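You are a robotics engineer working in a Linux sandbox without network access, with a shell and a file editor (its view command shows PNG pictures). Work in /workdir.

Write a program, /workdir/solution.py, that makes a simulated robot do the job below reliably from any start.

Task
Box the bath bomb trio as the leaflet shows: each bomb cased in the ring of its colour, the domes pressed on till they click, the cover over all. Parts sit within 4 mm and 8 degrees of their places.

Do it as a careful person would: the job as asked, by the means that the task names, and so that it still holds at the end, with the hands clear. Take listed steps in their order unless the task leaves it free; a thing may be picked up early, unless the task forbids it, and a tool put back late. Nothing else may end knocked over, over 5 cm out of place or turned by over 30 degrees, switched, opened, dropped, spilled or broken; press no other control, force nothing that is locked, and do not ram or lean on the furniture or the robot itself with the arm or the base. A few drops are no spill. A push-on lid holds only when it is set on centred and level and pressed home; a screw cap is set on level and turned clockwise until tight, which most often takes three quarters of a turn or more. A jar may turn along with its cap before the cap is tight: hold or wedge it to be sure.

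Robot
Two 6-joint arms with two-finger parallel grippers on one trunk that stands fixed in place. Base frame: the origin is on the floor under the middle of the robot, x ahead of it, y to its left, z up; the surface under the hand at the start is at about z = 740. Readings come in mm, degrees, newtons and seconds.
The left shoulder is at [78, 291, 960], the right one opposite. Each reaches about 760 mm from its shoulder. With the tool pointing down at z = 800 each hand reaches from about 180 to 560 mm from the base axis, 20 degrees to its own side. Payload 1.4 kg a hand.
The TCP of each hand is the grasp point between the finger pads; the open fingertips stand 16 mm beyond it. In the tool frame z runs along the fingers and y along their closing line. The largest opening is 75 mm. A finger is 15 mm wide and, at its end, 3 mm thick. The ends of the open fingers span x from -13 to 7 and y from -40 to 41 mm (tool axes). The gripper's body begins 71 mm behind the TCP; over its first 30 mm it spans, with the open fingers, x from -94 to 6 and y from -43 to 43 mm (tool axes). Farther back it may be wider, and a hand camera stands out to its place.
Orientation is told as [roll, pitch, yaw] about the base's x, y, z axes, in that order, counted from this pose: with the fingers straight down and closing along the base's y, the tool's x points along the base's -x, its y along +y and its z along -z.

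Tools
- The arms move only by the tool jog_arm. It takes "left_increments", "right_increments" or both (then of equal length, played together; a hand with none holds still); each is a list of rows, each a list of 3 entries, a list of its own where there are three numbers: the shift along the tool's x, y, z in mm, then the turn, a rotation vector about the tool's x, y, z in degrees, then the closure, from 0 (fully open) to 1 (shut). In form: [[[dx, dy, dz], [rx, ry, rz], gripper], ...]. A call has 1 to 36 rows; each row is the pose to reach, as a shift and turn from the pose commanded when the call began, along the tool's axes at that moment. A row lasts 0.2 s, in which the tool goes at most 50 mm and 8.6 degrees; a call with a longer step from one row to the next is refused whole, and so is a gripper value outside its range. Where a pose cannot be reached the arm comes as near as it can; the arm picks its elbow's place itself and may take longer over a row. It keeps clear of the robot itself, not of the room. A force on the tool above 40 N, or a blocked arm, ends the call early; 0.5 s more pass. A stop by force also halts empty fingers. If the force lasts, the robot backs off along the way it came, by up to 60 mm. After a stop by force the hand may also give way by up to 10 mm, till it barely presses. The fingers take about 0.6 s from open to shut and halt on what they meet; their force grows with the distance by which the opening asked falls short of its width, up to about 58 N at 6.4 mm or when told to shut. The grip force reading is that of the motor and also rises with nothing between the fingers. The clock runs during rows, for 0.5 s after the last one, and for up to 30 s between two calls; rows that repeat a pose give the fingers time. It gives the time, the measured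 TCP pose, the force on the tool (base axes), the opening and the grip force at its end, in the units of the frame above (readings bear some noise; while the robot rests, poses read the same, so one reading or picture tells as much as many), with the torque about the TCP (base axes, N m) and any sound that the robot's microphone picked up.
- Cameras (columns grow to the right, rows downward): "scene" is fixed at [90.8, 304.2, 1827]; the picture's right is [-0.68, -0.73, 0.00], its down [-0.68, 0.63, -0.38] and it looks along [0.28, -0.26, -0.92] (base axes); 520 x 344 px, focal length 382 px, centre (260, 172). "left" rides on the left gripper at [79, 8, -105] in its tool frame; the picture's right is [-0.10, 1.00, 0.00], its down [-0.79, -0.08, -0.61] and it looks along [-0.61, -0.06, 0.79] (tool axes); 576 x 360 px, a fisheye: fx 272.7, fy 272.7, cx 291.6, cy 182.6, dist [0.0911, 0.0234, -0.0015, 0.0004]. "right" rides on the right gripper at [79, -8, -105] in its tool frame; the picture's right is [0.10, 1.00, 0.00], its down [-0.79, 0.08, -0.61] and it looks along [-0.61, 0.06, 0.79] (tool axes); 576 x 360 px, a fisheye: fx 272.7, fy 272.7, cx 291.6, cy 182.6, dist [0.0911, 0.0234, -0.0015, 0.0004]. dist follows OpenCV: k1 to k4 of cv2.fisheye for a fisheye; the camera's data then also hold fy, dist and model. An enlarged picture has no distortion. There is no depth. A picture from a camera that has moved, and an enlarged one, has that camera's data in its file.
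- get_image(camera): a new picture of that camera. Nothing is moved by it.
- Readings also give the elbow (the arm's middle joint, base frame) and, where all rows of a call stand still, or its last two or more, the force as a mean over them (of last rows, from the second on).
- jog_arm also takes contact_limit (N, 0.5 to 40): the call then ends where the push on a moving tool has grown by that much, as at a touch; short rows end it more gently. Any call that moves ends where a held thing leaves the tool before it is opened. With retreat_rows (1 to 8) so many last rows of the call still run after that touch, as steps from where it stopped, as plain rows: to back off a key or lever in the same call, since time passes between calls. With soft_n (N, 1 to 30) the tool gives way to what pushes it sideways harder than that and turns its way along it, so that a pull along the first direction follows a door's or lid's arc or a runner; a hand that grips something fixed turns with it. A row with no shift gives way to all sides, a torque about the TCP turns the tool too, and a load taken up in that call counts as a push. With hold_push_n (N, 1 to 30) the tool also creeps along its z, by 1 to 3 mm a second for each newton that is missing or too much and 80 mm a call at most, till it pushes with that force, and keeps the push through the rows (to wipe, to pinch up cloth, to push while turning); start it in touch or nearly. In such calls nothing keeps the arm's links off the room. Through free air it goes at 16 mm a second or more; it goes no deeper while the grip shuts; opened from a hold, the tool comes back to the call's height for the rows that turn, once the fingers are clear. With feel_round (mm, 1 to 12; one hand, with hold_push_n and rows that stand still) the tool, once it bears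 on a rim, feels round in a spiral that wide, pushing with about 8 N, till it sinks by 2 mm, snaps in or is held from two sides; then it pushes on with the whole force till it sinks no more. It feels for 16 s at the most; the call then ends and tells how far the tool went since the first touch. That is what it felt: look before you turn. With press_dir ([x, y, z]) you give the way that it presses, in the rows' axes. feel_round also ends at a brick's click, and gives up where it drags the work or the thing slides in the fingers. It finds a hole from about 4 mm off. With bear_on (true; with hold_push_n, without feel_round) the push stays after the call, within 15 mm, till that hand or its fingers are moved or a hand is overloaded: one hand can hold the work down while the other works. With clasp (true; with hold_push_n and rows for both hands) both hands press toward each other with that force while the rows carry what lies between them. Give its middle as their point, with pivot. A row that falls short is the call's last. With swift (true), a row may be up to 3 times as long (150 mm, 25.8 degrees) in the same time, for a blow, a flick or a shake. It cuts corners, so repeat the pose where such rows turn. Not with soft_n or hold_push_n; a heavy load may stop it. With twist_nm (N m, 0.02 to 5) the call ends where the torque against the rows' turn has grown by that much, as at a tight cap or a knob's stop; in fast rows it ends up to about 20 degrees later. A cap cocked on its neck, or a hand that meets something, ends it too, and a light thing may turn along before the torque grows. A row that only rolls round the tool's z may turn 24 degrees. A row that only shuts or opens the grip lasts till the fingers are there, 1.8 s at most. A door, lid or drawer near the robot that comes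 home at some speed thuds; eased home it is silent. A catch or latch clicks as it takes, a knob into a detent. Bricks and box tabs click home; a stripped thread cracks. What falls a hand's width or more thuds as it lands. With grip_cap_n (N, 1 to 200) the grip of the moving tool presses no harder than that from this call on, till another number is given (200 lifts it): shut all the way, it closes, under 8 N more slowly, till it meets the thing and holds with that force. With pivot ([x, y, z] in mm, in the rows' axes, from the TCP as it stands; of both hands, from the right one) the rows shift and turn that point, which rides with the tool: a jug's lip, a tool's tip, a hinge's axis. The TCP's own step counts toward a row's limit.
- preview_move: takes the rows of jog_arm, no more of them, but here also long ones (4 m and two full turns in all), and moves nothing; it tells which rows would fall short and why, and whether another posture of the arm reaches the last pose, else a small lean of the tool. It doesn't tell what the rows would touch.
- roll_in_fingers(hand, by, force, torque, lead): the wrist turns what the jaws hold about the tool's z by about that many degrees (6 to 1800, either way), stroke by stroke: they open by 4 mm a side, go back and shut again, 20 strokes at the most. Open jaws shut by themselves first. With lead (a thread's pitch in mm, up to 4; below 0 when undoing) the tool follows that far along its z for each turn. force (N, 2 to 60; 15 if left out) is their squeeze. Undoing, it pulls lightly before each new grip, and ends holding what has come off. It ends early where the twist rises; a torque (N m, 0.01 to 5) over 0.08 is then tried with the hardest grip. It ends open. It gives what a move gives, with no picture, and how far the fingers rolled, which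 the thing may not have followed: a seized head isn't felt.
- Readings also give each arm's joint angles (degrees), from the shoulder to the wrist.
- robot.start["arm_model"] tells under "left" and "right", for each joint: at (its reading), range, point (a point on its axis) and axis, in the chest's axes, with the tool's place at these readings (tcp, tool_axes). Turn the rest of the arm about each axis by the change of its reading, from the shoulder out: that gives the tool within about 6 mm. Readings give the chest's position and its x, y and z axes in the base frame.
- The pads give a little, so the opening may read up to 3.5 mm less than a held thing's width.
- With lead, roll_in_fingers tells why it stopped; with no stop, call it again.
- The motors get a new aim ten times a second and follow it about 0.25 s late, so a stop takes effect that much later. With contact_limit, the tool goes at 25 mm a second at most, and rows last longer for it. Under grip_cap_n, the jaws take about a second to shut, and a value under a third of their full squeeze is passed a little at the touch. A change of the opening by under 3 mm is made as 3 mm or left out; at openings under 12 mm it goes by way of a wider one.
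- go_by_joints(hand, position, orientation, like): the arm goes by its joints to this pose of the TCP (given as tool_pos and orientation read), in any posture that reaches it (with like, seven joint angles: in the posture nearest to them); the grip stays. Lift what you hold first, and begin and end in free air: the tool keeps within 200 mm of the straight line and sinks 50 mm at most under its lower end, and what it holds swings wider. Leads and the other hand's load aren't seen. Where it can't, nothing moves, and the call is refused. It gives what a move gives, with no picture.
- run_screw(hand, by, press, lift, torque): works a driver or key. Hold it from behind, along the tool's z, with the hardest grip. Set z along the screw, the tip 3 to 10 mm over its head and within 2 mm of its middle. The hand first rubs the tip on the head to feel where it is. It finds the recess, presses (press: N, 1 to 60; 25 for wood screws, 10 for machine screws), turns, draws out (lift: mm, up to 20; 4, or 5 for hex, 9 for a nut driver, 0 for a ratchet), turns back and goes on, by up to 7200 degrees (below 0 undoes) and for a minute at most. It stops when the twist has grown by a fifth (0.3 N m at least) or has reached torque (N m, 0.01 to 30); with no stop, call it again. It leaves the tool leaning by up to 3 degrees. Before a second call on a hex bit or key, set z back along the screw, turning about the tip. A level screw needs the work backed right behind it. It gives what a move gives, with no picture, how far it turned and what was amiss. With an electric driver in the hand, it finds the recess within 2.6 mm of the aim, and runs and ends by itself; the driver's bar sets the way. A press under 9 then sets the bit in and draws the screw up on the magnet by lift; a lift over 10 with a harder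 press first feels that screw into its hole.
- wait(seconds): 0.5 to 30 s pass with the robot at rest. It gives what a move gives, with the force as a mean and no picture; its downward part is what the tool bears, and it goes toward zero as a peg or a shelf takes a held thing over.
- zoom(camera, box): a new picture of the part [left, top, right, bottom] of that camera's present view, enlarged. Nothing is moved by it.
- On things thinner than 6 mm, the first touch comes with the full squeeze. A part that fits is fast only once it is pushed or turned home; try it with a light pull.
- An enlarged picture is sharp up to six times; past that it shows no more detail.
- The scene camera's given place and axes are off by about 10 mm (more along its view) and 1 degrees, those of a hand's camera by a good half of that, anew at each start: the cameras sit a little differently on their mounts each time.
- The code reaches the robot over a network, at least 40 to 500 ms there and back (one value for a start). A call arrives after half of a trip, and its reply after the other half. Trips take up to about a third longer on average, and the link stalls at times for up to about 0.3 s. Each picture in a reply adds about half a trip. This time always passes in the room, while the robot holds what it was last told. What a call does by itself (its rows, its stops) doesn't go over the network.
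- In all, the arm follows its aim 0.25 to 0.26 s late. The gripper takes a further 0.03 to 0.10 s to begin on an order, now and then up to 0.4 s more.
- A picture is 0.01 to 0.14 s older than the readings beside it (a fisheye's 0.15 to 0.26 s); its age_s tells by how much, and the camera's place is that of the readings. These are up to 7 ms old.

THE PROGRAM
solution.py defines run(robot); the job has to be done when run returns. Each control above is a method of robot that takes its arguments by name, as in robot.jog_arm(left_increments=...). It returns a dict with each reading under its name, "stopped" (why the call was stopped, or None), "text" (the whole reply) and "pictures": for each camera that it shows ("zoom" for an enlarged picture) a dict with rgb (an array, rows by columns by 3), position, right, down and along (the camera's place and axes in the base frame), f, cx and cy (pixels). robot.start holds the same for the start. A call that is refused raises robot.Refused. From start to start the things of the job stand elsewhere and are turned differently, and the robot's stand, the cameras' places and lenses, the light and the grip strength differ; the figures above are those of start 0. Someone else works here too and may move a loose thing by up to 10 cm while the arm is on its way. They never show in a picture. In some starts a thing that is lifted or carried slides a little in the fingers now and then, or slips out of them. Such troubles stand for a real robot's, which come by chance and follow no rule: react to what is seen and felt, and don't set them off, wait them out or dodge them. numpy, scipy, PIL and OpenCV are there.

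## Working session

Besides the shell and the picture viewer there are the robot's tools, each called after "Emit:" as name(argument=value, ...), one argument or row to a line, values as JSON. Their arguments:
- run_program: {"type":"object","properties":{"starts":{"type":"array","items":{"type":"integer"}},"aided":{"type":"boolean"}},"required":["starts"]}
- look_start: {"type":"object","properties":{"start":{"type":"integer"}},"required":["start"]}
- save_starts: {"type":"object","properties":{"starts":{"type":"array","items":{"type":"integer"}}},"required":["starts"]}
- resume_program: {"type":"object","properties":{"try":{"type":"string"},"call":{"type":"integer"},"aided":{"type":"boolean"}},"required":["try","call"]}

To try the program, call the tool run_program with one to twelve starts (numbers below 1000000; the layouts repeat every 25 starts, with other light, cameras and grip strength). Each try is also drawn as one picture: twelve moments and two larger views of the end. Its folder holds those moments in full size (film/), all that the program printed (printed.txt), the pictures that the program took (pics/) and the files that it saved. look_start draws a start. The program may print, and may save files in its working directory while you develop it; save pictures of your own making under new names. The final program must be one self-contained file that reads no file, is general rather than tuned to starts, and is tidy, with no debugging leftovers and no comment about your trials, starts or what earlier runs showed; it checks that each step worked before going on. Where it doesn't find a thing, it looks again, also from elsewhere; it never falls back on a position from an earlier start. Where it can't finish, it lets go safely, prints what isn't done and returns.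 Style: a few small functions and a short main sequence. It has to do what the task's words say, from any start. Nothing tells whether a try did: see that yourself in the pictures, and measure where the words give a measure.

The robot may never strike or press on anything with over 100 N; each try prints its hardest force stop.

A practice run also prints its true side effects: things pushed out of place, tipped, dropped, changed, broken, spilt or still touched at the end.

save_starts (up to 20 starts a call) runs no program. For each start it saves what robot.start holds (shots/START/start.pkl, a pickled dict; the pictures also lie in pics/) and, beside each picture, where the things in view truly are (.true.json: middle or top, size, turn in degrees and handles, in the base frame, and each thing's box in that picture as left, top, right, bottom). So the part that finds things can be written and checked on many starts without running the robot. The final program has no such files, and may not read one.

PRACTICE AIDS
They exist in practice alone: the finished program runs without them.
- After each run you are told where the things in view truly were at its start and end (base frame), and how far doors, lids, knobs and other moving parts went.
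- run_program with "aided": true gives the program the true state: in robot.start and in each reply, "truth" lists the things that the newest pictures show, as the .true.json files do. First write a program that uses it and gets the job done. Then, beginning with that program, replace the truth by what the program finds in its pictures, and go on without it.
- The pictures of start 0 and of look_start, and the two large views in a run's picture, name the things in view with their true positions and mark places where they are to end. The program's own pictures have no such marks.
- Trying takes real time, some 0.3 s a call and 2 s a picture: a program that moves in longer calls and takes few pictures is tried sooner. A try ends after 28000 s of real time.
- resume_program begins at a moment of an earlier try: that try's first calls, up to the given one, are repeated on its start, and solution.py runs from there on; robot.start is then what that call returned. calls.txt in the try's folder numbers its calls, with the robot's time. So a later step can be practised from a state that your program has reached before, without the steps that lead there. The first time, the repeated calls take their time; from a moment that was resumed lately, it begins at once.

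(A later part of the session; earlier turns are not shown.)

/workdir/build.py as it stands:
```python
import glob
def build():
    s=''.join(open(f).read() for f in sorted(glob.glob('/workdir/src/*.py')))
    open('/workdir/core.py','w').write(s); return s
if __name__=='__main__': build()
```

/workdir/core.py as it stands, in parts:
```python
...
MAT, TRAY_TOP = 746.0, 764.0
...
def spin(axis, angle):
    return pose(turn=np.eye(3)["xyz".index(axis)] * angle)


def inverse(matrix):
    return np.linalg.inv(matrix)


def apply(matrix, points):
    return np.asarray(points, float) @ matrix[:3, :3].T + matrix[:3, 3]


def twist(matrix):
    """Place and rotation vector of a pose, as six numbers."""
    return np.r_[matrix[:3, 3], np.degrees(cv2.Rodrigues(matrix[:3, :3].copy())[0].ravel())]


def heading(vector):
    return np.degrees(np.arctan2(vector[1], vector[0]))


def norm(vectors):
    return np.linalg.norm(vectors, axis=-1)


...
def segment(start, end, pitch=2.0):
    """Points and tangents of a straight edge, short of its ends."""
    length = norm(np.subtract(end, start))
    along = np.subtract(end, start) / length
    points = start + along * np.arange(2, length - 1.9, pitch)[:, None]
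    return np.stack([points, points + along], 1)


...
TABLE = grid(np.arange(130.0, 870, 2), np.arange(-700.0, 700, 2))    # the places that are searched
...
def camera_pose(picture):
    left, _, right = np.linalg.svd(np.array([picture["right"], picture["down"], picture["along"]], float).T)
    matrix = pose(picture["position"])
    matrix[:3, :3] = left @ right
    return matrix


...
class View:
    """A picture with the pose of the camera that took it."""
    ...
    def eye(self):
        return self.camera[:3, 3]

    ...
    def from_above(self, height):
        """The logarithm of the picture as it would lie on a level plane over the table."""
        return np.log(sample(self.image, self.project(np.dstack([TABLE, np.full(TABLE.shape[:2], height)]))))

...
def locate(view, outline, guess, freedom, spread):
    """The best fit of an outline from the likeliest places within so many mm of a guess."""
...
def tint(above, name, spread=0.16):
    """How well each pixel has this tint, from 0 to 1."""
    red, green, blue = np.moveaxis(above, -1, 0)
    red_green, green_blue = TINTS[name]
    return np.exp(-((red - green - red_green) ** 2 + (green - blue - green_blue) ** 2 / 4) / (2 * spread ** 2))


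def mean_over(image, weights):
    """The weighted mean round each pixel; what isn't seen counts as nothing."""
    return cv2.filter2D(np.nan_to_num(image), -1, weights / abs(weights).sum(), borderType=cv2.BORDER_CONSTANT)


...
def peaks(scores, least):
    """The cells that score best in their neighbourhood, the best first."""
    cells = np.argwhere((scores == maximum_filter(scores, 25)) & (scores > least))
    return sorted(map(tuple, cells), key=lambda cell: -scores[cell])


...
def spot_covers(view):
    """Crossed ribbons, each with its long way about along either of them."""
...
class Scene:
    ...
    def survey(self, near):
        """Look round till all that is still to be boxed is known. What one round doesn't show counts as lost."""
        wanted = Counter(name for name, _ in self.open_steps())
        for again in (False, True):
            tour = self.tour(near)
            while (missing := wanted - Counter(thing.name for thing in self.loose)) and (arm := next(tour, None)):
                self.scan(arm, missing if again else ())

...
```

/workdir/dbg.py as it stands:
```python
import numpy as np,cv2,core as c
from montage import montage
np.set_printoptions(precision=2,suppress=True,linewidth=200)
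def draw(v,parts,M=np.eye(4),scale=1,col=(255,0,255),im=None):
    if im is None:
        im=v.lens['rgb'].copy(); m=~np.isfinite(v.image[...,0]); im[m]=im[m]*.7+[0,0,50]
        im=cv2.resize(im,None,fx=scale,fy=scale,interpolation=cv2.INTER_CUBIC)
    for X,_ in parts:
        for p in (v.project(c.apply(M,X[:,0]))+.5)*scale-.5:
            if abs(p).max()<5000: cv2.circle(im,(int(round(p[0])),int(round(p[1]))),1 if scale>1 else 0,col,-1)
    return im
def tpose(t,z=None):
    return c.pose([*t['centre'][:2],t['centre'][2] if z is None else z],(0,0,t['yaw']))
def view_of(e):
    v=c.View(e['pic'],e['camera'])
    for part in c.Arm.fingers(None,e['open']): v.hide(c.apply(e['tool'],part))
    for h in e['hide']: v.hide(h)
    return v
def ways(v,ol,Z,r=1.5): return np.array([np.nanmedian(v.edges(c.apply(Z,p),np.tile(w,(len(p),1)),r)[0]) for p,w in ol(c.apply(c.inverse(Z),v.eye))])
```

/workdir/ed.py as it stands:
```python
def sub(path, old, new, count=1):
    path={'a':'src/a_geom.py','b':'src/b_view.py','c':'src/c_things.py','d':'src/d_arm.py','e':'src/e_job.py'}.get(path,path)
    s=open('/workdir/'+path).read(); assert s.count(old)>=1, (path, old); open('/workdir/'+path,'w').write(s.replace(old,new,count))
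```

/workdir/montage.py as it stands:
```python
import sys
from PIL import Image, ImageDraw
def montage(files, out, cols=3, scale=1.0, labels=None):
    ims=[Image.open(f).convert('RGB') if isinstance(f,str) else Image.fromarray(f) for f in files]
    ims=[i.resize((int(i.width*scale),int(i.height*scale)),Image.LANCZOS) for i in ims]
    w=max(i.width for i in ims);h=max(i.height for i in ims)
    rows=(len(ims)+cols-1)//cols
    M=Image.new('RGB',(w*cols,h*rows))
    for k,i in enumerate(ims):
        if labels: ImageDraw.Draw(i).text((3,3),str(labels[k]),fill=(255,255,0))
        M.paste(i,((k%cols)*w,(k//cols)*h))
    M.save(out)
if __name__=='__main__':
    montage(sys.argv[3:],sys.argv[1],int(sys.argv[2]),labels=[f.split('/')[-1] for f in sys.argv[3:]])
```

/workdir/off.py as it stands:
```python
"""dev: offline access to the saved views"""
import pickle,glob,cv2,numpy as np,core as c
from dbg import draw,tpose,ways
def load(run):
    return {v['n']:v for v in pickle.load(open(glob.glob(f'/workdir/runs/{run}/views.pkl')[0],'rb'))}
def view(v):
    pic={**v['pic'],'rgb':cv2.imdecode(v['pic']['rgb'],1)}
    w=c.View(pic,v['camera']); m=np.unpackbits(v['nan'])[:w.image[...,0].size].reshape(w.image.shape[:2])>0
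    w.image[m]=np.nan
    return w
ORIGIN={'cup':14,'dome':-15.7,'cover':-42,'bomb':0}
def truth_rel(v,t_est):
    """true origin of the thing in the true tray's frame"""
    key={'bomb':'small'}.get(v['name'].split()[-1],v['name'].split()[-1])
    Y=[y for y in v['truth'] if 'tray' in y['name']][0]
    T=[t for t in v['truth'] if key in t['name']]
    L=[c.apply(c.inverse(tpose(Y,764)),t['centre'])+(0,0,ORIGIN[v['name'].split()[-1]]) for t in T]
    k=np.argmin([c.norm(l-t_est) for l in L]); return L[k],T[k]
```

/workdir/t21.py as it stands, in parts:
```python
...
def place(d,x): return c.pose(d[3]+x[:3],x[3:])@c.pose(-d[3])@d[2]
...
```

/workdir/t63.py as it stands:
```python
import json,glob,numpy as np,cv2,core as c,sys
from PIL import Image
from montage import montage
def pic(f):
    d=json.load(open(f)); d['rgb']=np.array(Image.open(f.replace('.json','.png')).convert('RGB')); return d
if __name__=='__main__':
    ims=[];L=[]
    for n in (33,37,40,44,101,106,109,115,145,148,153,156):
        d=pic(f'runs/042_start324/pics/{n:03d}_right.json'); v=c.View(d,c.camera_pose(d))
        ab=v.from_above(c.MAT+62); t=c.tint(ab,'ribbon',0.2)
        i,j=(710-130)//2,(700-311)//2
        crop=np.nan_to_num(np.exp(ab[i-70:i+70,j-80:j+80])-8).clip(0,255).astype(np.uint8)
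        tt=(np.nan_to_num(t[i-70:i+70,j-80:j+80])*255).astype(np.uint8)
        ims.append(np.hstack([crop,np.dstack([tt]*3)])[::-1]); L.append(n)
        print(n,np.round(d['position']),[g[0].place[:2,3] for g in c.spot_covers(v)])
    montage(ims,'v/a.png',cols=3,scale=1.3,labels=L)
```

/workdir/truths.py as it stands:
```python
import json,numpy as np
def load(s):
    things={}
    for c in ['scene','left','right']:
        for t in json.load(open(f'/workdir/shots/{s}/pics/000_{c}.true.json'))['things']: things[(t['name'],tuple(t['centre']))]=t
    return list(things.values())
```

Emit:
save_starts(
  starts=[400,401,402,403,404,405,406,407,408,409,410,411,412,413,414,415,416,417,418,419],
)

```text
shots/400: start.pkl, pics/000_scene.true.json, pics/000_right.true.json, pics/000_left.true.json
shots/401: start.pkl, pics/000_scene.true.json, pics/000_right.true.json, pics/000_left.true.json
shots/402: start.pkl, pics/000_scene.true.json, pics/000_right.true.json, pics/000_left.true.json
shots/403: start.pkl, pics/000_scene.true.json, pics/000_right.true.json, pics/000_left.true.json
shots/404: start.pkl, pics/000_scene.true.json, pics/000_right.true.json, pics/000_left.true.json
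shots/405: start.pkl, pics/000_scene.true.json, pics/000_right.true.json, pics/000_left.true.json
shots/406: start.pkl, pics/000_scene.true.json, pics/000_right.true.json, pics/000_left.true.json
shots/407: start.pkl, pics/000_scene.true.json, pics/000_right.true.json, pics/000_left.true.json
shots/408: start.pkl, pics/000_scene.true.json, pics/000_right.true.json, pics/000_left.true.json
shots/409: start.pkl, pics/000_scene.true.json, pics/000_right.true.json, pics/000_left.true.json
shots/410: start.pkl, pics/000_scene.true.json, pics/000_right.true.json, pics/000_left.true.json
shots/411: start.pkl, pics/000_scene.true.json, pics/000_right.true.json, pics/000_left.true.json
shots/412: start.pkl, pics/000_scene.true.json, pics/000_right.true.json, pics/000_left.true.json
shots/413: start.pkl, pics/000_scene.true.json, pics/000_right.true.json, pics/000_left.true.json
shots/414: start.pkl, pics/000_scene.true.json, pics/000_right.true.json, pics/000_left.true.json
shots/415: start.pkl, pics/000_scene.true.json, pics/000_right.true.json, pics/000_left.true.json
shots/416: start.pkl, pics/000_scene.true.json, pics/000_right.true.json, pics/000_left.true.json
shots/417: start.pkl, pics/000_scene.true.json, pics/000_right.true.json, pics/000_left.true.json
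shots/418: start.pkl, pics/000_scene.true.json, pics/000_right.true.json, pics/000_left.true.json
shots/419: start.pkl, pics/000_scene.true.json, pics/000_right.true.json, pics/000_left.true.json
```

```bash
cd /workdir && stat -c '%y %n' runs/042_*/film.png | cut -c12-19,36-70 | sort | tr '\n' ';'; cat > t65.py <<'E'
import pickle,sys,numpy as np,core as c,cv2,collections,time
from t63 import pic
from multiprocessing import Pool
cv2.setNumThreads(1)
S=pickle.load(open('ribbon_set.pkl','rb'))
K=[]
for yaw in range(0,180,5):
    local=c.NEAR*np.exp(-1j*np.radians(yaw)); along,aside=abs(local.real),abs(local.imag)
    cross=(along<108)&(aside<8)|(along<8)&(aside<40)
    beside=(along>14)&(along<130)&(aside>14)&(aside<40)|(along>114)&(aside<14)
    K.append(cross/cross.sum()-beside/beside.sum())
def old(ab): return c.tint(ab,'ribbon',0.2)
def new(ab):
    r,g,b=np.moveaxis(np.exp(ab),-1,0)
    return np.fmax(old(ab),((r-g-70)/35).clip(0,1)*(g>b))
def job(s):
    run,f,cen,yaw=s; d=pic(f); v=c.View(d,c.camera_pose(d)); ab=v.from_above(c.MAT+62); out=[]
    for fn in (old,new):
        m=fn(ab); sc=np.max([c.mean_over(m,k)*2 for k in K[::2]],0)
        P=[(sc[p],c.norm(c.TABLE[p]-cen[:2])) for p in c.peaks(sc,0.15) if c.norm(c.TABLE[p]-v.eye[:2])<1.3*(v.eye[2]-c.MAT)]
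        out.append((max([a for a,b in P if b<50],default=0),max([a for a,b in P if b>=90],default=0)))
    return run,out
if __name__=='__main__':
    t=time.time()
    near=[s for s in S if 'right' in s[1]]
    by=collections.defaultdict(list)
    for s in near: by[s[0]].append(s)
    near=[s for r in by for s in by[r][:4]]
    R=collections.defaultdict(list)
    for run,o in Pool(2).map(job,near): R[run].append(o)
    for run in R:
        A=np.array(R[run]); print(run,'old true %.2f false %.2f | new true %.2f false %.2f'%tuple(A.max(0).ravel()),end=' ;\n' if 0 else '\n')
    print(time.time()-t)
E
timeout 500 python3 t65.py | sort -k4 -n | cut -c1-80 | awk 'NR<=22 || NR%6==0'
```

```text
00:00:00 runs/042_start300/film.png;00:00:00 runs/042_start302/film.png;00:00:00 runs/042_start305/film.png;00:00:00 runs/042_start308/film.png;00:00:00 runs/042_start311/film.png;00:00:00 runs/042_start313/film.png;00:00:00 runs/042_start314/film.png;00:00:00 runs/042_start318/film.png;00:00:00 runs/042_start319/film.png;00:00:00 runs/042_start320/film.png;00:00:00 runs/042_start323/film.png;00:00:00 runs/042_start324/film.png;037_start124 old true 0.00 false 0.00 | new true 0.00 false 0.00
042_start324 old true 0.00 false 0.00 | new true 0.00 false 0.17
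103.5033495426178
032_start47 old true 0.27 false 0.00 | new true 0.43 false 0.21
037_start122 old true 0.27 false 0.17 | new true 0.27 false 0.17
042_start323 old true 0.30 false 0.19 | new true 0.40 false 0.19
032_start35 old true 0.32 false 0.00 | new true 0.72 false 0.48
038_start222 old true 0.33 false 0.00 | new true 0.52 false 0.23
033_start28 old true 0.36 false 0.19 | new true 0.77 false 0.27
035_start28 old true 0.36 false 0.18 | new true 0.77 false 0.26
038_start212 old true 0.36 false 0.17 | new true 0.60 false 0.30
038_start211 old true 0.37 false 0.18 | new true 0.70 false 0.29
038_start231 old true 0.37 false 0.25 | new true 0.80 false 0.36
042_start314 old true 0.37 false 0.18 | new true 0.69 false 0.40
033_start26 old true 0.38 false 0.17 | new true 0.50 false 0.20
035_start26 old true 0.38 false 0.17 | new true 0.52 false 0.20
036_start111 old true 0.39 false 0.35 | new true 0.48 false 0.35
036_start112 old true 0.39 false 0.16 | new true 0.51 false 0.24
032_start49 old true 0.40 false 0.00 | new true 0.41 false 0.16
036_start102 old true 0.40 false 0.00 | new true 0.45 false 0.00
037_start118 old true 0.40 false 0.00 | new true 0.41 false 0.00
034_start64 old true 0.41 false 0.19 | new true 0.61 false 0.21
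042_start313 old true 0.42 false 0.21 | new true 0.42 false 0.27
042_start311 old true 0.44 false 0.18 | new true 0.45 false 0.41
038_start224 old true 0.47 false 0.18 | new true 0.47 false 0.18
036_start107 old true 0.53 false 0.21 | new true 0.68 false 0.21
038_start218 old true 0.55 false 0.15 | new true 0.61 false 0.16
038_start207 old true 0.58 false 0.28 | new true 0.77 false 0.34
033_start31 old true 0.63 false 0.33 | new true 0.88 false 0.33
038_start205 old true 0.64 false 0.36 | new true 0.88 false 0.47
```

```bash
cd /workdir && cat > t66.py <<'E'
"""colour of bombs, ribbon and wood in the start pictures of all saved starts and runs"""
import glob,json,numpy as np,core as c,cv2
from t63 import pic
from truths import load
from montage import montage
T={}
for d in glob.glob('shots/*'):
    s=int(d.split('/')[1]); T.setdefault(s%25,load(s))
rows=[]
for d in sorted(glob.glob('shots/*')+glob.glob('runs/03[2-8]_*')+glob.glob('runs/042_*')):
    s=int(d.split('/')[1].split('start')[-1])
    for cam in ('left','right'):
        try: p=pic(f'{d}/pics/000_{cam}.json')
        except Exception: continue
        v=c.View(p,c.camera_pose(p)); ab=v.from_above(c.MAT)
        near=(c.norm(c.TABLE-v.eye[:2])<450)&np.isfinite(ab[...,0])
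        r=np.exp(ab[...,0][near])-8
        rows.append((np.percentile(r,92),s,cam,f'{d}/pics/000_{cam}.png'))
rows.sort(reverse=True); seen=set(); U=[]
for r in rows:
    if (r[1],r[2]) not in seen: seen.add((r[1],r[2])); U.append(r)
print(len(U),[(int(a),s,k[0]) for a,s,k,_ in U[:24]]); print([int(u[0]) for u in U[::10]])
L=[u for u in U if u[2]=='left'][:5]+[u for u in U if u[2]=='right'][:2]+U[-2:]
montage([u[3] for u in L],'v/a.png',cols=3,scale=0.72,labels=[u[1] for u in L])
E
python3 t66.py
```

```text
214 [(254, 314, 'r'), (253, 20, 'l'), (250, 33, 'r'), (245, 403, 'r'), (243, 213, 'r'), (242, 35, 'r'), (242, 9, 'l'), (241, 13, 'l'), (240, 409, 'l'), (239, 308, 'l'), (237, 302, 'l'), (237, 318, 'l'), (236, 414, 'r'), (235, 20, 'r'), (231, 324, 'r'), (231, 14, 'r'), (229, 207, 'l'), (229, 45, 'r'), (226, 101, 'r'), (226, 231, 'r'), (225, 13, 'r'), (225, 28, 'r'), (224, 318, 'r'), (221, 108, 'r')]
[254, 237, 225, 215, 211, 208, 204, 199, 196, 192, 190, 188, 185, 183, 180, 177, 174, 171, 166, 162, 156, 143]
```

```bash
cd /workdir && cat > t67.py <<'E'
from t65 import *
def m3(ab):
    r,g,b=np.moveaxis(np.exp(ab),-1,0)
    return (((r-g)/np.sqrt(r)-4.6)/1.6).clip(0,1)*(g>b)
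def m4(ab):
    r,g,b=np.moveaxis(ab,-1,0)
    return (r-g).clip(0.2,0.7)/0.35*(g>b)
FN=(old,new,m3,m4)
def job(s):
    run,f,cen,yaw=s; d=pic(f); v=c.View(d,c.camera_pose(d)); ab=v.from_above(c.MAT+62); out=[]
    rad=1.3*(v.eye[2]-c.MAT)
    if c.norm(v.eye[:2]-cen[:2])>rad+20: return None
    for fn in FN:
        m=fn(ab); sc=np.max([c.mean_over(m,k)*2 for k in K[::2]],0)
        P=[(sc[p],c.norm(c.TABLE[p]-cen[:2])) for p in c.peaks(sc,0.1) if c.norm(c.TABLE[p]-v.eye[:2])<rad]
        out.append((max([a for a,b in P if b<50],default=0),max([a for a,b in P if b>=90],default=0)))
    return run+' '+f.split('/')[-1][:3],out
if __name__=='__main__':
    L=[s for s in S if 'right' in s[1] and s[0].split('start')[1] in ('324','124','47','314','213','35','323','205')]
    by=collections.defaultdict(list)
    for r in Pool(2).map(job,L):
        if r: by[r[0].split()[0]].append(r)
    for run in by:
        for n,o in by[run][:(12 if '324' in run else 4)]: print(n,' | '.join('%.2f %.2f'%x for x in o))
E
timeout 500 python3 t67.py
```

```text
032_start35 040 0.32 0.00 | 0.62 0.13 | 0.65 0.15 | 0.79 0.29
032_start35 044 0.24 0.00 | 0.62 0.00 | 0.64 0.00 | 0.81 0.29
032_start35 047 0.31 0.15 | 0.72 0.48 | 0.74 0.49 | 0.91 0.68
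032_start35 049 0.00 0.00 | 0.14 0.00 | 0.15 0.00 | 0.20 0.33
032_start47 052 0.00 0.00 | 0.00 0.00 | 0.00 0.00 | 0.00 0.31
032_start47 054 0.27 0.00 | 0.43 0.00 | 0.45 0.00 | 0.62 0.34
032_start47 057 0.20 0.14 | 0.33 0.21 | 0.35 0.28 | 0.48 0.44
032_start47 061 0.00 0.00 | 0.00 0.19 | 0.00 0.21 | 0.00 0.28
037_start124 046 0.00 0.00 | 0.00 0.00 | 0.00 0.00 | 0.00 0.30
037_start124 048 0.00 0.00 | 0.00 0.00 | 0.00 0.00 | 0.20 0.29
037_start124 057 0.00 0.13 | 0.00 0.16 | 0.00 0.24 | 0.60 0.51
037_start124 067 0.00 0.00 | 0.00 0.00 | 0.00 0.00 | 0.00 0.30
038_start205 054 0.49 0.17 | 0.71 0.18 | 0.78 0.21 | 1.03 0.40
038_start205 056 0.60 0.14 | 0.78 0.15 | 0.83 0.16 | 1.09 0.42
038_start205 060 0.64 0.36 | 0.88 0.47 | 0.90 0.51 | 1.10 0.74
038_start205 068 0.35 0.32 | 0.47 0.41 | 0.49 0.45 | 0.80 0.68
038_start213 038 0.45 0.00 | 0.61 0.00 | 0.71 0.00 | 0.97 0.36
038_start213 040 0.32 0.26 | 0.42 0.36 | 0.46 0.38 | 0.61 0.53
038_start213 048 0.42 0.00 | 0.60 0.00 | 0.67 0.00 | 0.94 0.41
038_start213 049 0.42 0.00 | 0.59 0.00 | 0.67 0.00 | 0.94 0.41
042_start314 040 0.00 0.00 | 0.10 0.13 | 0.00 0.15 | 0.00 0.35
042_start314 043 0.26 0.17 | 0.69 0.31 | 0.72 0.32 | 0.85 0.44
042_start314 046 0.25 0.18 | 0.50 0.40 | 0.51 0.41 | 0.67 0.57
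042_start314 050 0.37 0.14 | 0.53 0.16 | 0.56 0.18 | 0.76 0.32
042_start323 039 0.00 0.00 | 0.00 0.00 | 0.00 0.00 | 0.00 0.29
042_start323 043 0.00 0.00 | 0.00 0.00 | 0.11 0.11 | 0.45 0.26
042_start323 047 0.30 0.19 | 0.40 0.19 | 0.50 0.30 | 0.78 0.52
042_start323 050 0.00 0.00 | 0.00 0.00 | 0.15 0.00 | 0.41 0.30
042_start324 037 0.00 0.00 | 0.00 0.00 | 0.00 0.00 | 0.00 0.36
042_start324 040 0.00 0.00 | 0.00 0.17 | 0.00 0.20 | 0.00 0.29
042_start324 050 0.00 0.00 | 0.00 0.00 | 0.00 0.00 | 0.00 0.30
042_start324 051 0.00 0.00 | 0.00 0.00 | 0.00 0.00 | 0.00 0.30
042_start324 055 0.00 0.00 | 0.00 0.22 | 0.00 0.26 | 0.49 0.38
042_start324 065 0.00 0.00 | 0.00 0.00 | 0.00 0.00 | 0.00 0.34
042_start324 106 0.00 0.00 | 0.00 0.00 | 0.00 0.00 | 0.00 0.35
042_start324 109 0.00 0.00 | 0.00 0.00 | 0.00 0.11 | 0.00 0.29
042_start324 145 0.00 0.00 | 0.00 0.00 | 0.00 0.00 | 0.00 0.36
042_start324 156 0.00 0.00 | 0.00 0.00 | 0.00 0.00 | 0.00 0.29
```

View /workdir/v/a.png

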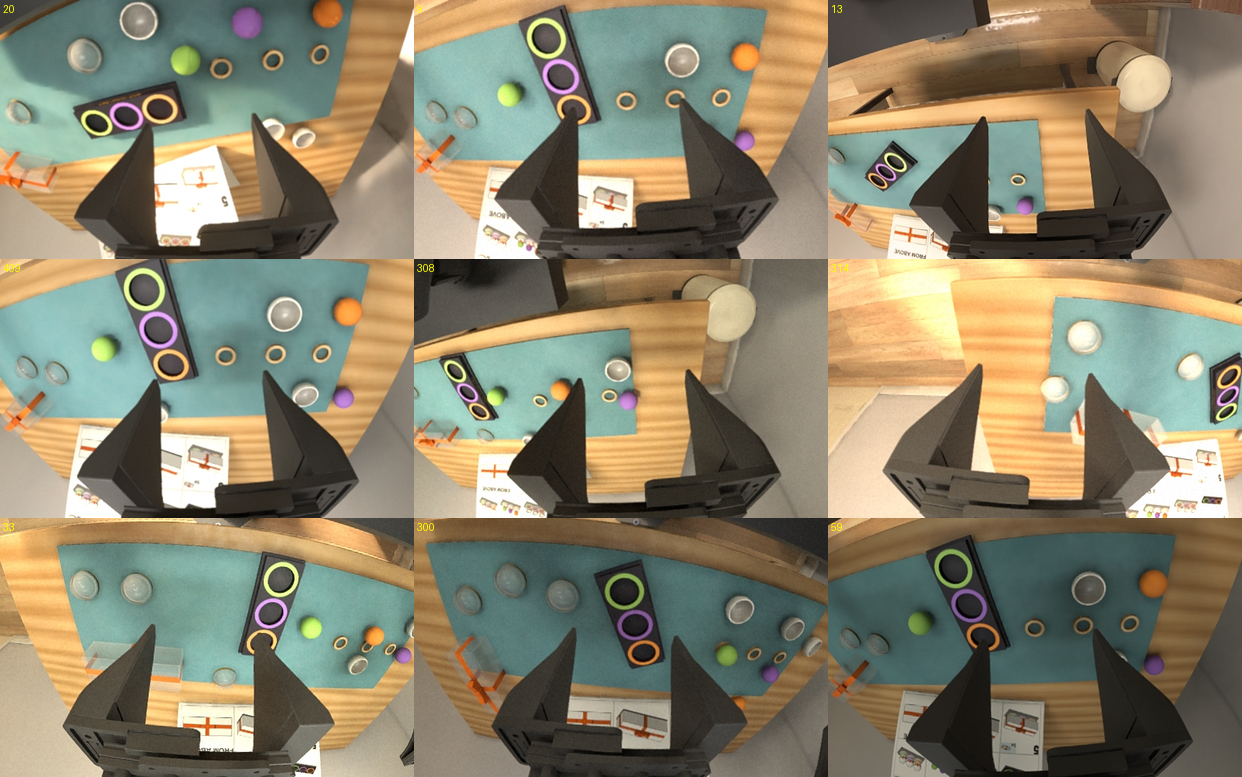

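```bash
cd /workdir && sed -i 's/rad=1.3\*/rad=1.7*/; s/b<50\]/b<95]/; s/b>=90\]/b>=130]/; s/>rad+20: return/>rad*0.85: return/' t67.py && sed -i "s/in ('324','124','47','314','213','35','323','205')/in ('324','124','224','122','323')/" t67.py && timeout 500 python3 t67.py
```

```text
037_start122 042 0.42 0.00 | 0.42 0.00 | 0.39 0.14 | 0.90 0.31
037_start122 045 0.22 0.16 | 0.22 0.16 | 0.31 0.00 | 0.58 0.73
037_start122 049 0.27 0.16 | 0.27 0.16 | 0.43 0.17 | 0.68 0.56
037_start122 053 0.00 0.00 | 0.00 0.00 | 0.14 0.14 | 0.26 0.27
037_start124 046 0.36 0.00 | 0.36 0.00 | 0.37 0.00 | 0.91 0.30
037_start124 048 0.00 0.13 | 0.00 0.13 | 0.00 0.21 | 0.23 0.85
037_start124 057 0.19 0.18 | 0.22 0.18 | 0.34 0.34 | 0.60 0.82
037_start124 067 0.00 0.27 | 0.00 0.27 | 0.00 0.43 | 0.00 0.82
038_start224 043 0.47 0.00 | 0.47 0.00 | 0.57 0.00 | 0.83 0.43
038_start224 047 0.00 0.21 | 0.18 0.39 | 0.20 0.55 | 0.19 0.90
038_start224 057 0.42 0.00 | 0.43 0.12 | 0.71 0.23 | 1.02 0.44
038_start224 058 0.42 0.00 | 0.47 0.14 | 0.73 0.24 | 1.02 0.44
042_start323 039 0.37 0.00 | 0.50 0.00 | 0.78 0.00 | 1.17 0.29
042_start323 043 0.00 0.12 | 0.00 0.12 | 0.11 0.24 | 0.45 0.45
042_start323 047 0.30 0.19 | 0.40 0.19 | 0.50 0.29 | 0.78 0.52
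042_start323 050 0.00 0.18 | 0.00 0.18 | 0.15 0.33 | 0.41 0.64
042_start324 037 0.18 0.00 | 0.55 0.24 | 0.57 0.25 | 0.63 0.39
042_start324 040 0.00 0.15 | 0.17 0.40 | 0.18 0.42 | 0.16 0.74
042_start324 050 0.17 0.00 | 0.64 0.25 | 0.66 0.26 | 0.74 0.37
042_start324 051 0.18 0.00 | 0.67 0.25 | 0.68 0.27 | 0.77 0.37
042_start324 055 0.11 0.24 | 0.31 0.53 | 0.33 0.54 | 0.49 0.91
042_start324 065 0.00 0.30 | 0.00 0.57 | 0.00 0.58 | 0.00 0.95
042_start324 106 0.17 0.00 | 0.53 0.23 | 0.56 0.25 | 0.61 0.39
042_start324 109 0.00 0.00 | 0.00 0.24 | 0.00 0.26 | 0.11 0.52
042_start324 145 0.21 0.00 | 0.74 0.25 | 0.76 0.27 | 0.83 0.37
042_start324 148 0.00 0.00 | 0.47 0.18 | 0.51 0.20 | 0.58 0.30
042_start324 156 0.12 0.00 | 0.44 0.15 | 0.46 0.11 | 0.51 0.29
```

```bash
cd /workdir && python3 - <<'E'
from ed import sub
sub('c','''    ribbon = tint(view.from_above(MAT + 62), "ribbon", 0.2)
''','''    above = view.from_above(MAT + 62)
    red, green, blue = np.moveaxis(np.exp(above), -1, 0)
    pale = ((red - green) / np.sqrt(red) - 4.6) / 1.6 * (green > blue)    # bright light washes its tint out
    ribbon = np.fmax(tint(above, "ribbon", 0.2), pale.clip(0, 1))
''')
sub('c','''peaks(np.max(scores, 0), 0.3)[:2]''','''peaks(np.max(scores, 0), 0.3)[:3]''')
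E
python3 build.py; cat > t68.py <<'E'
from off import *
import glob
from multiprocessing import Pool
cv2.setNumThreads(1)
def outline2(eye):
    edges=[]
    for turn,end,first in ((0,107.8,45),(180,107.8,45),(90,40,18),(270,40,18)):
        corners=[(first,-7.85,62),(end,-7.85,62),(end,7.85,62),(first,7.85,62)]
        out=c.apply(c.spin('z',-turn),eye)[0]
        if out>end+15: corners[2:2]=[(end,-7.85,-1.2),(end,7.85,-1.2)]
        if end==40 and out<-0.8*(eye[2]-62): continue
        edges+=[c.apply(c.spin('z',turn),c.segment(*e)) for e in zip(corners,corners[1:])]
    return [(e,c.RIBBON) for e in edges if eye[2]>72 or e[:,0,2].min()<61]
def job(r):
    out=[]
    for n,v in load(r).items():
        if v['name']=='cover' and v['who']=='identify' and v['g']>0.3:
            T=[t for t in v['truth'] if 'cover' in t['name']]
            w=view(v); row=[]
            for ol in (c.cover_outline,outline2):
                g,P=c.locate(w,ol,v['guess'],c.BOX,v['spread'])
                ok=bool(T) and c.norm(P[:2,3]-T[0]['centre'][:2])<22 and abs((c.heading(P[:,0])-T[0]['yaw']+90)%180-90)<6
                row.append((round(float(g),2),bool(ok)))
            out.append((r,n,row))
    return out
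if __name__=='__main__':
    R=[r.split('/')[1] for r in sorted(glob.glob('runs/03[2367]_*')+glob.glob('runs/039_*'))]
    A=[x for o in Pool(2).map(job,R) for x in o]
    for k in (0,1):
        print('true ',sorted(a[2][k][0] for a in A if a[2][k][1]))
        print('false',sorted(a[2][k][0] for a in A if not a[2][k][1])[-16:])
E
timeout 400 python3 t68.py
```

```text
true  [0.55, 0.56, 0.61, 0.75, 0.85, 0.86, 0.87, 0.87, 0.87, 0.88, 0.9, 0.9, 0.93, 0.93, 0.94, 0.94, 0.94, 0.94, 0.95, 0.95, 0.95, 0.96, 0.96, 0.96, 0.96, 0.96, 0.96, 0.96, 0.98, 1.0, 1.0]
false [0.49, 0.49, 0.56, 0.59, 0.64, 0.66, 0.71, 0.91, 0.91, 0.93, 0.94, 0.95, 0.98, 0.99, 1.0, 1.0]
true  [0.55, 0.56, 0.66, 0.75, 0.85, 0.93, 0.94, 0.94, 0.95, 0.95, 0.96, 0.96, 0.96, 0.96, 0.96, 0.96, 0.96, 0.96, 0.96, 0.97, 0.97, 0.97, 0.97, 0.97, 0.98, 1.0, 1.0, 1.0, 1.0, 1.0, 1.0]
false [0.47, 0.47, 0.56, 0.62, 0.64, 0.64, 0.7, 0.94, 0.95, 0.98, 0.99, 0.99, 1.0, 1.0, 1.0, 1.0]
```

```bash
cd /workdir && python3 - <<'E'
from ed import sub
sub('c','''        if apply(spin("z", -turn), eye)[0] > end + 15:
            corners[2:2] = [(end, -7.85, -1.2), (end, 7.85, -1.2)]
        edges += [apply(spin("z", turn), segment(*ends)) for ends in zip(corners, corners[1:])]
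''','''        outward = apply(spin("z", -turn), eye)[0]
        if outward > end + 15:
            corners[2:2] = [(end, -7.85, -1.2), (end, 7.85, -1.2)]
        if end > 40 or -outward < 0.8 * (eye[2] - 62):    # else the bow hides it
            edges += [apply(spin("z", turn), segment(*ends)) for ends in zip(corners, corners[1:])]
''')
sub('e','''        self.survey(self.last)
''','''        if self.failures or all(thing.name != name for thing in self.loose):
            self.survey(self.last)
''')
E
python3 build.py && awk 'length>120' core.py; diff core.py old/core_run042.py; python3 - <<'E'
from t63 import *
from off import load, view
for n in (50,145):
    d=pic(f'runs/042_start324/pics/{n:03d}_right.json'); v=c.View(d,c.camera_pose(d))
    G=list(c.spot_covers(v)); print(n,[(g[0].place[:2,3],round(c.heading(g[0].place[:,0]))) for g in G])
    print([round(c.locate(v,c.cover_outline,t.place,c.BOX,24)[0],2) for t in G[0]])
V=load('041_start224')
for n in (144,155,156,157,158,159,161,163,169,175,177):
    v=V[n]; g,P=c.locate(view(v),c.cover_outline,v['guess'],c.BOX,v['spread']); print(n,round(v['g'],2),round(g,2),c.twist(c.inverse(v['P'])@P).round(1))
E
cp core.py solution.py; cp core.py old/core_run043.py
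```

```text
363,364c363
<         outward = apply(spin("z", -turn), eye)[0]
<         if outward > end + 15:
---
>         if apply(spin("z", -turn), eye)[0] > end + 15:
366,367c365
<         if end > 40 or -outward < 0.8 * (eye[2] - 62):    # else the bow hides it
<             edges += [apply(spin("z", turn), segment(*ends)) for ends in zip(corners, corners[1:])]
---
>         edges += [apply(spin("z", turn), segment(*ends)) for ends in zip(corners, corners[1:])]
498,501c496
<     above = view.from_above(MAT + 62)
<     red, green, blue = np.moveaxis(np.exp(above), -1, 0)
<     pale = ((red - green) / np.sqrt(red) - 4.6) / 1.6 * (green > blue)    # bright light washes its tint out
<     ribbon = np.fmax(tint(above, "ribbon", 0.2), pale.clip(0, 1))
---
>     ribbon = tint(view.from_above(MAT + 62), "ribbon", 0.2)
509c504
<     for cell in peaks(np.max(scores, 0), 0.3)[:3]:
---
>     for cell in peaks(np.max(scores, 0), 0.3)[:2]:
1261,1262c1256
<         if self.failures or all(thing.name != name for thing in self.loose):
<             self.survey(self.last)
---
>         self.survey(self.last)
50 [(array([ 762., -308.]), 100)]
[np.float64(0.73), np.float64(0.29), np.float64(0.71), np.float64(0.72), np.float64(0.08), np.float64(0.1)]
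145 [(array([ 766., -308.]), 100)]
[np.float64(0.77), np.float64(0.29), np.float64(0.36), np.float64(0.73), np.float64(0.07), np.float64(0.2)]
144 0.84 0.91 [-0.  0. -0.  0.  0. -0.]
155 0.85 0.97 [ 0.   0.1 -0.   0.  -0.  -0.1]
156 1.0 1.0 [-0.  0.  0.  0.  0.  0.]
157 1.0 1.0 [0. 0. 0. 0. 0. 0.]
158 1.0 1.0 [0. 0. 0. 0. 0. 0.]
159 0.87 0.87 [0. 0. 0. 0. 0. 0.]
161 0.81 0.81 [-0.  0.  0.  0.  0.  0.]
163 0.84 0.84 [0. 0. 0. 0. 0. 0.]
169 0.83 0.83 [ 0.  0. -0.  0.  0. -0.]
175 0.84 0.84 [-0.  -0.  -0.   0.   0.1 -0. ]
177 0.88 0.88 [-0.1 -0.   0.  -0.   0.  -0. ]
```

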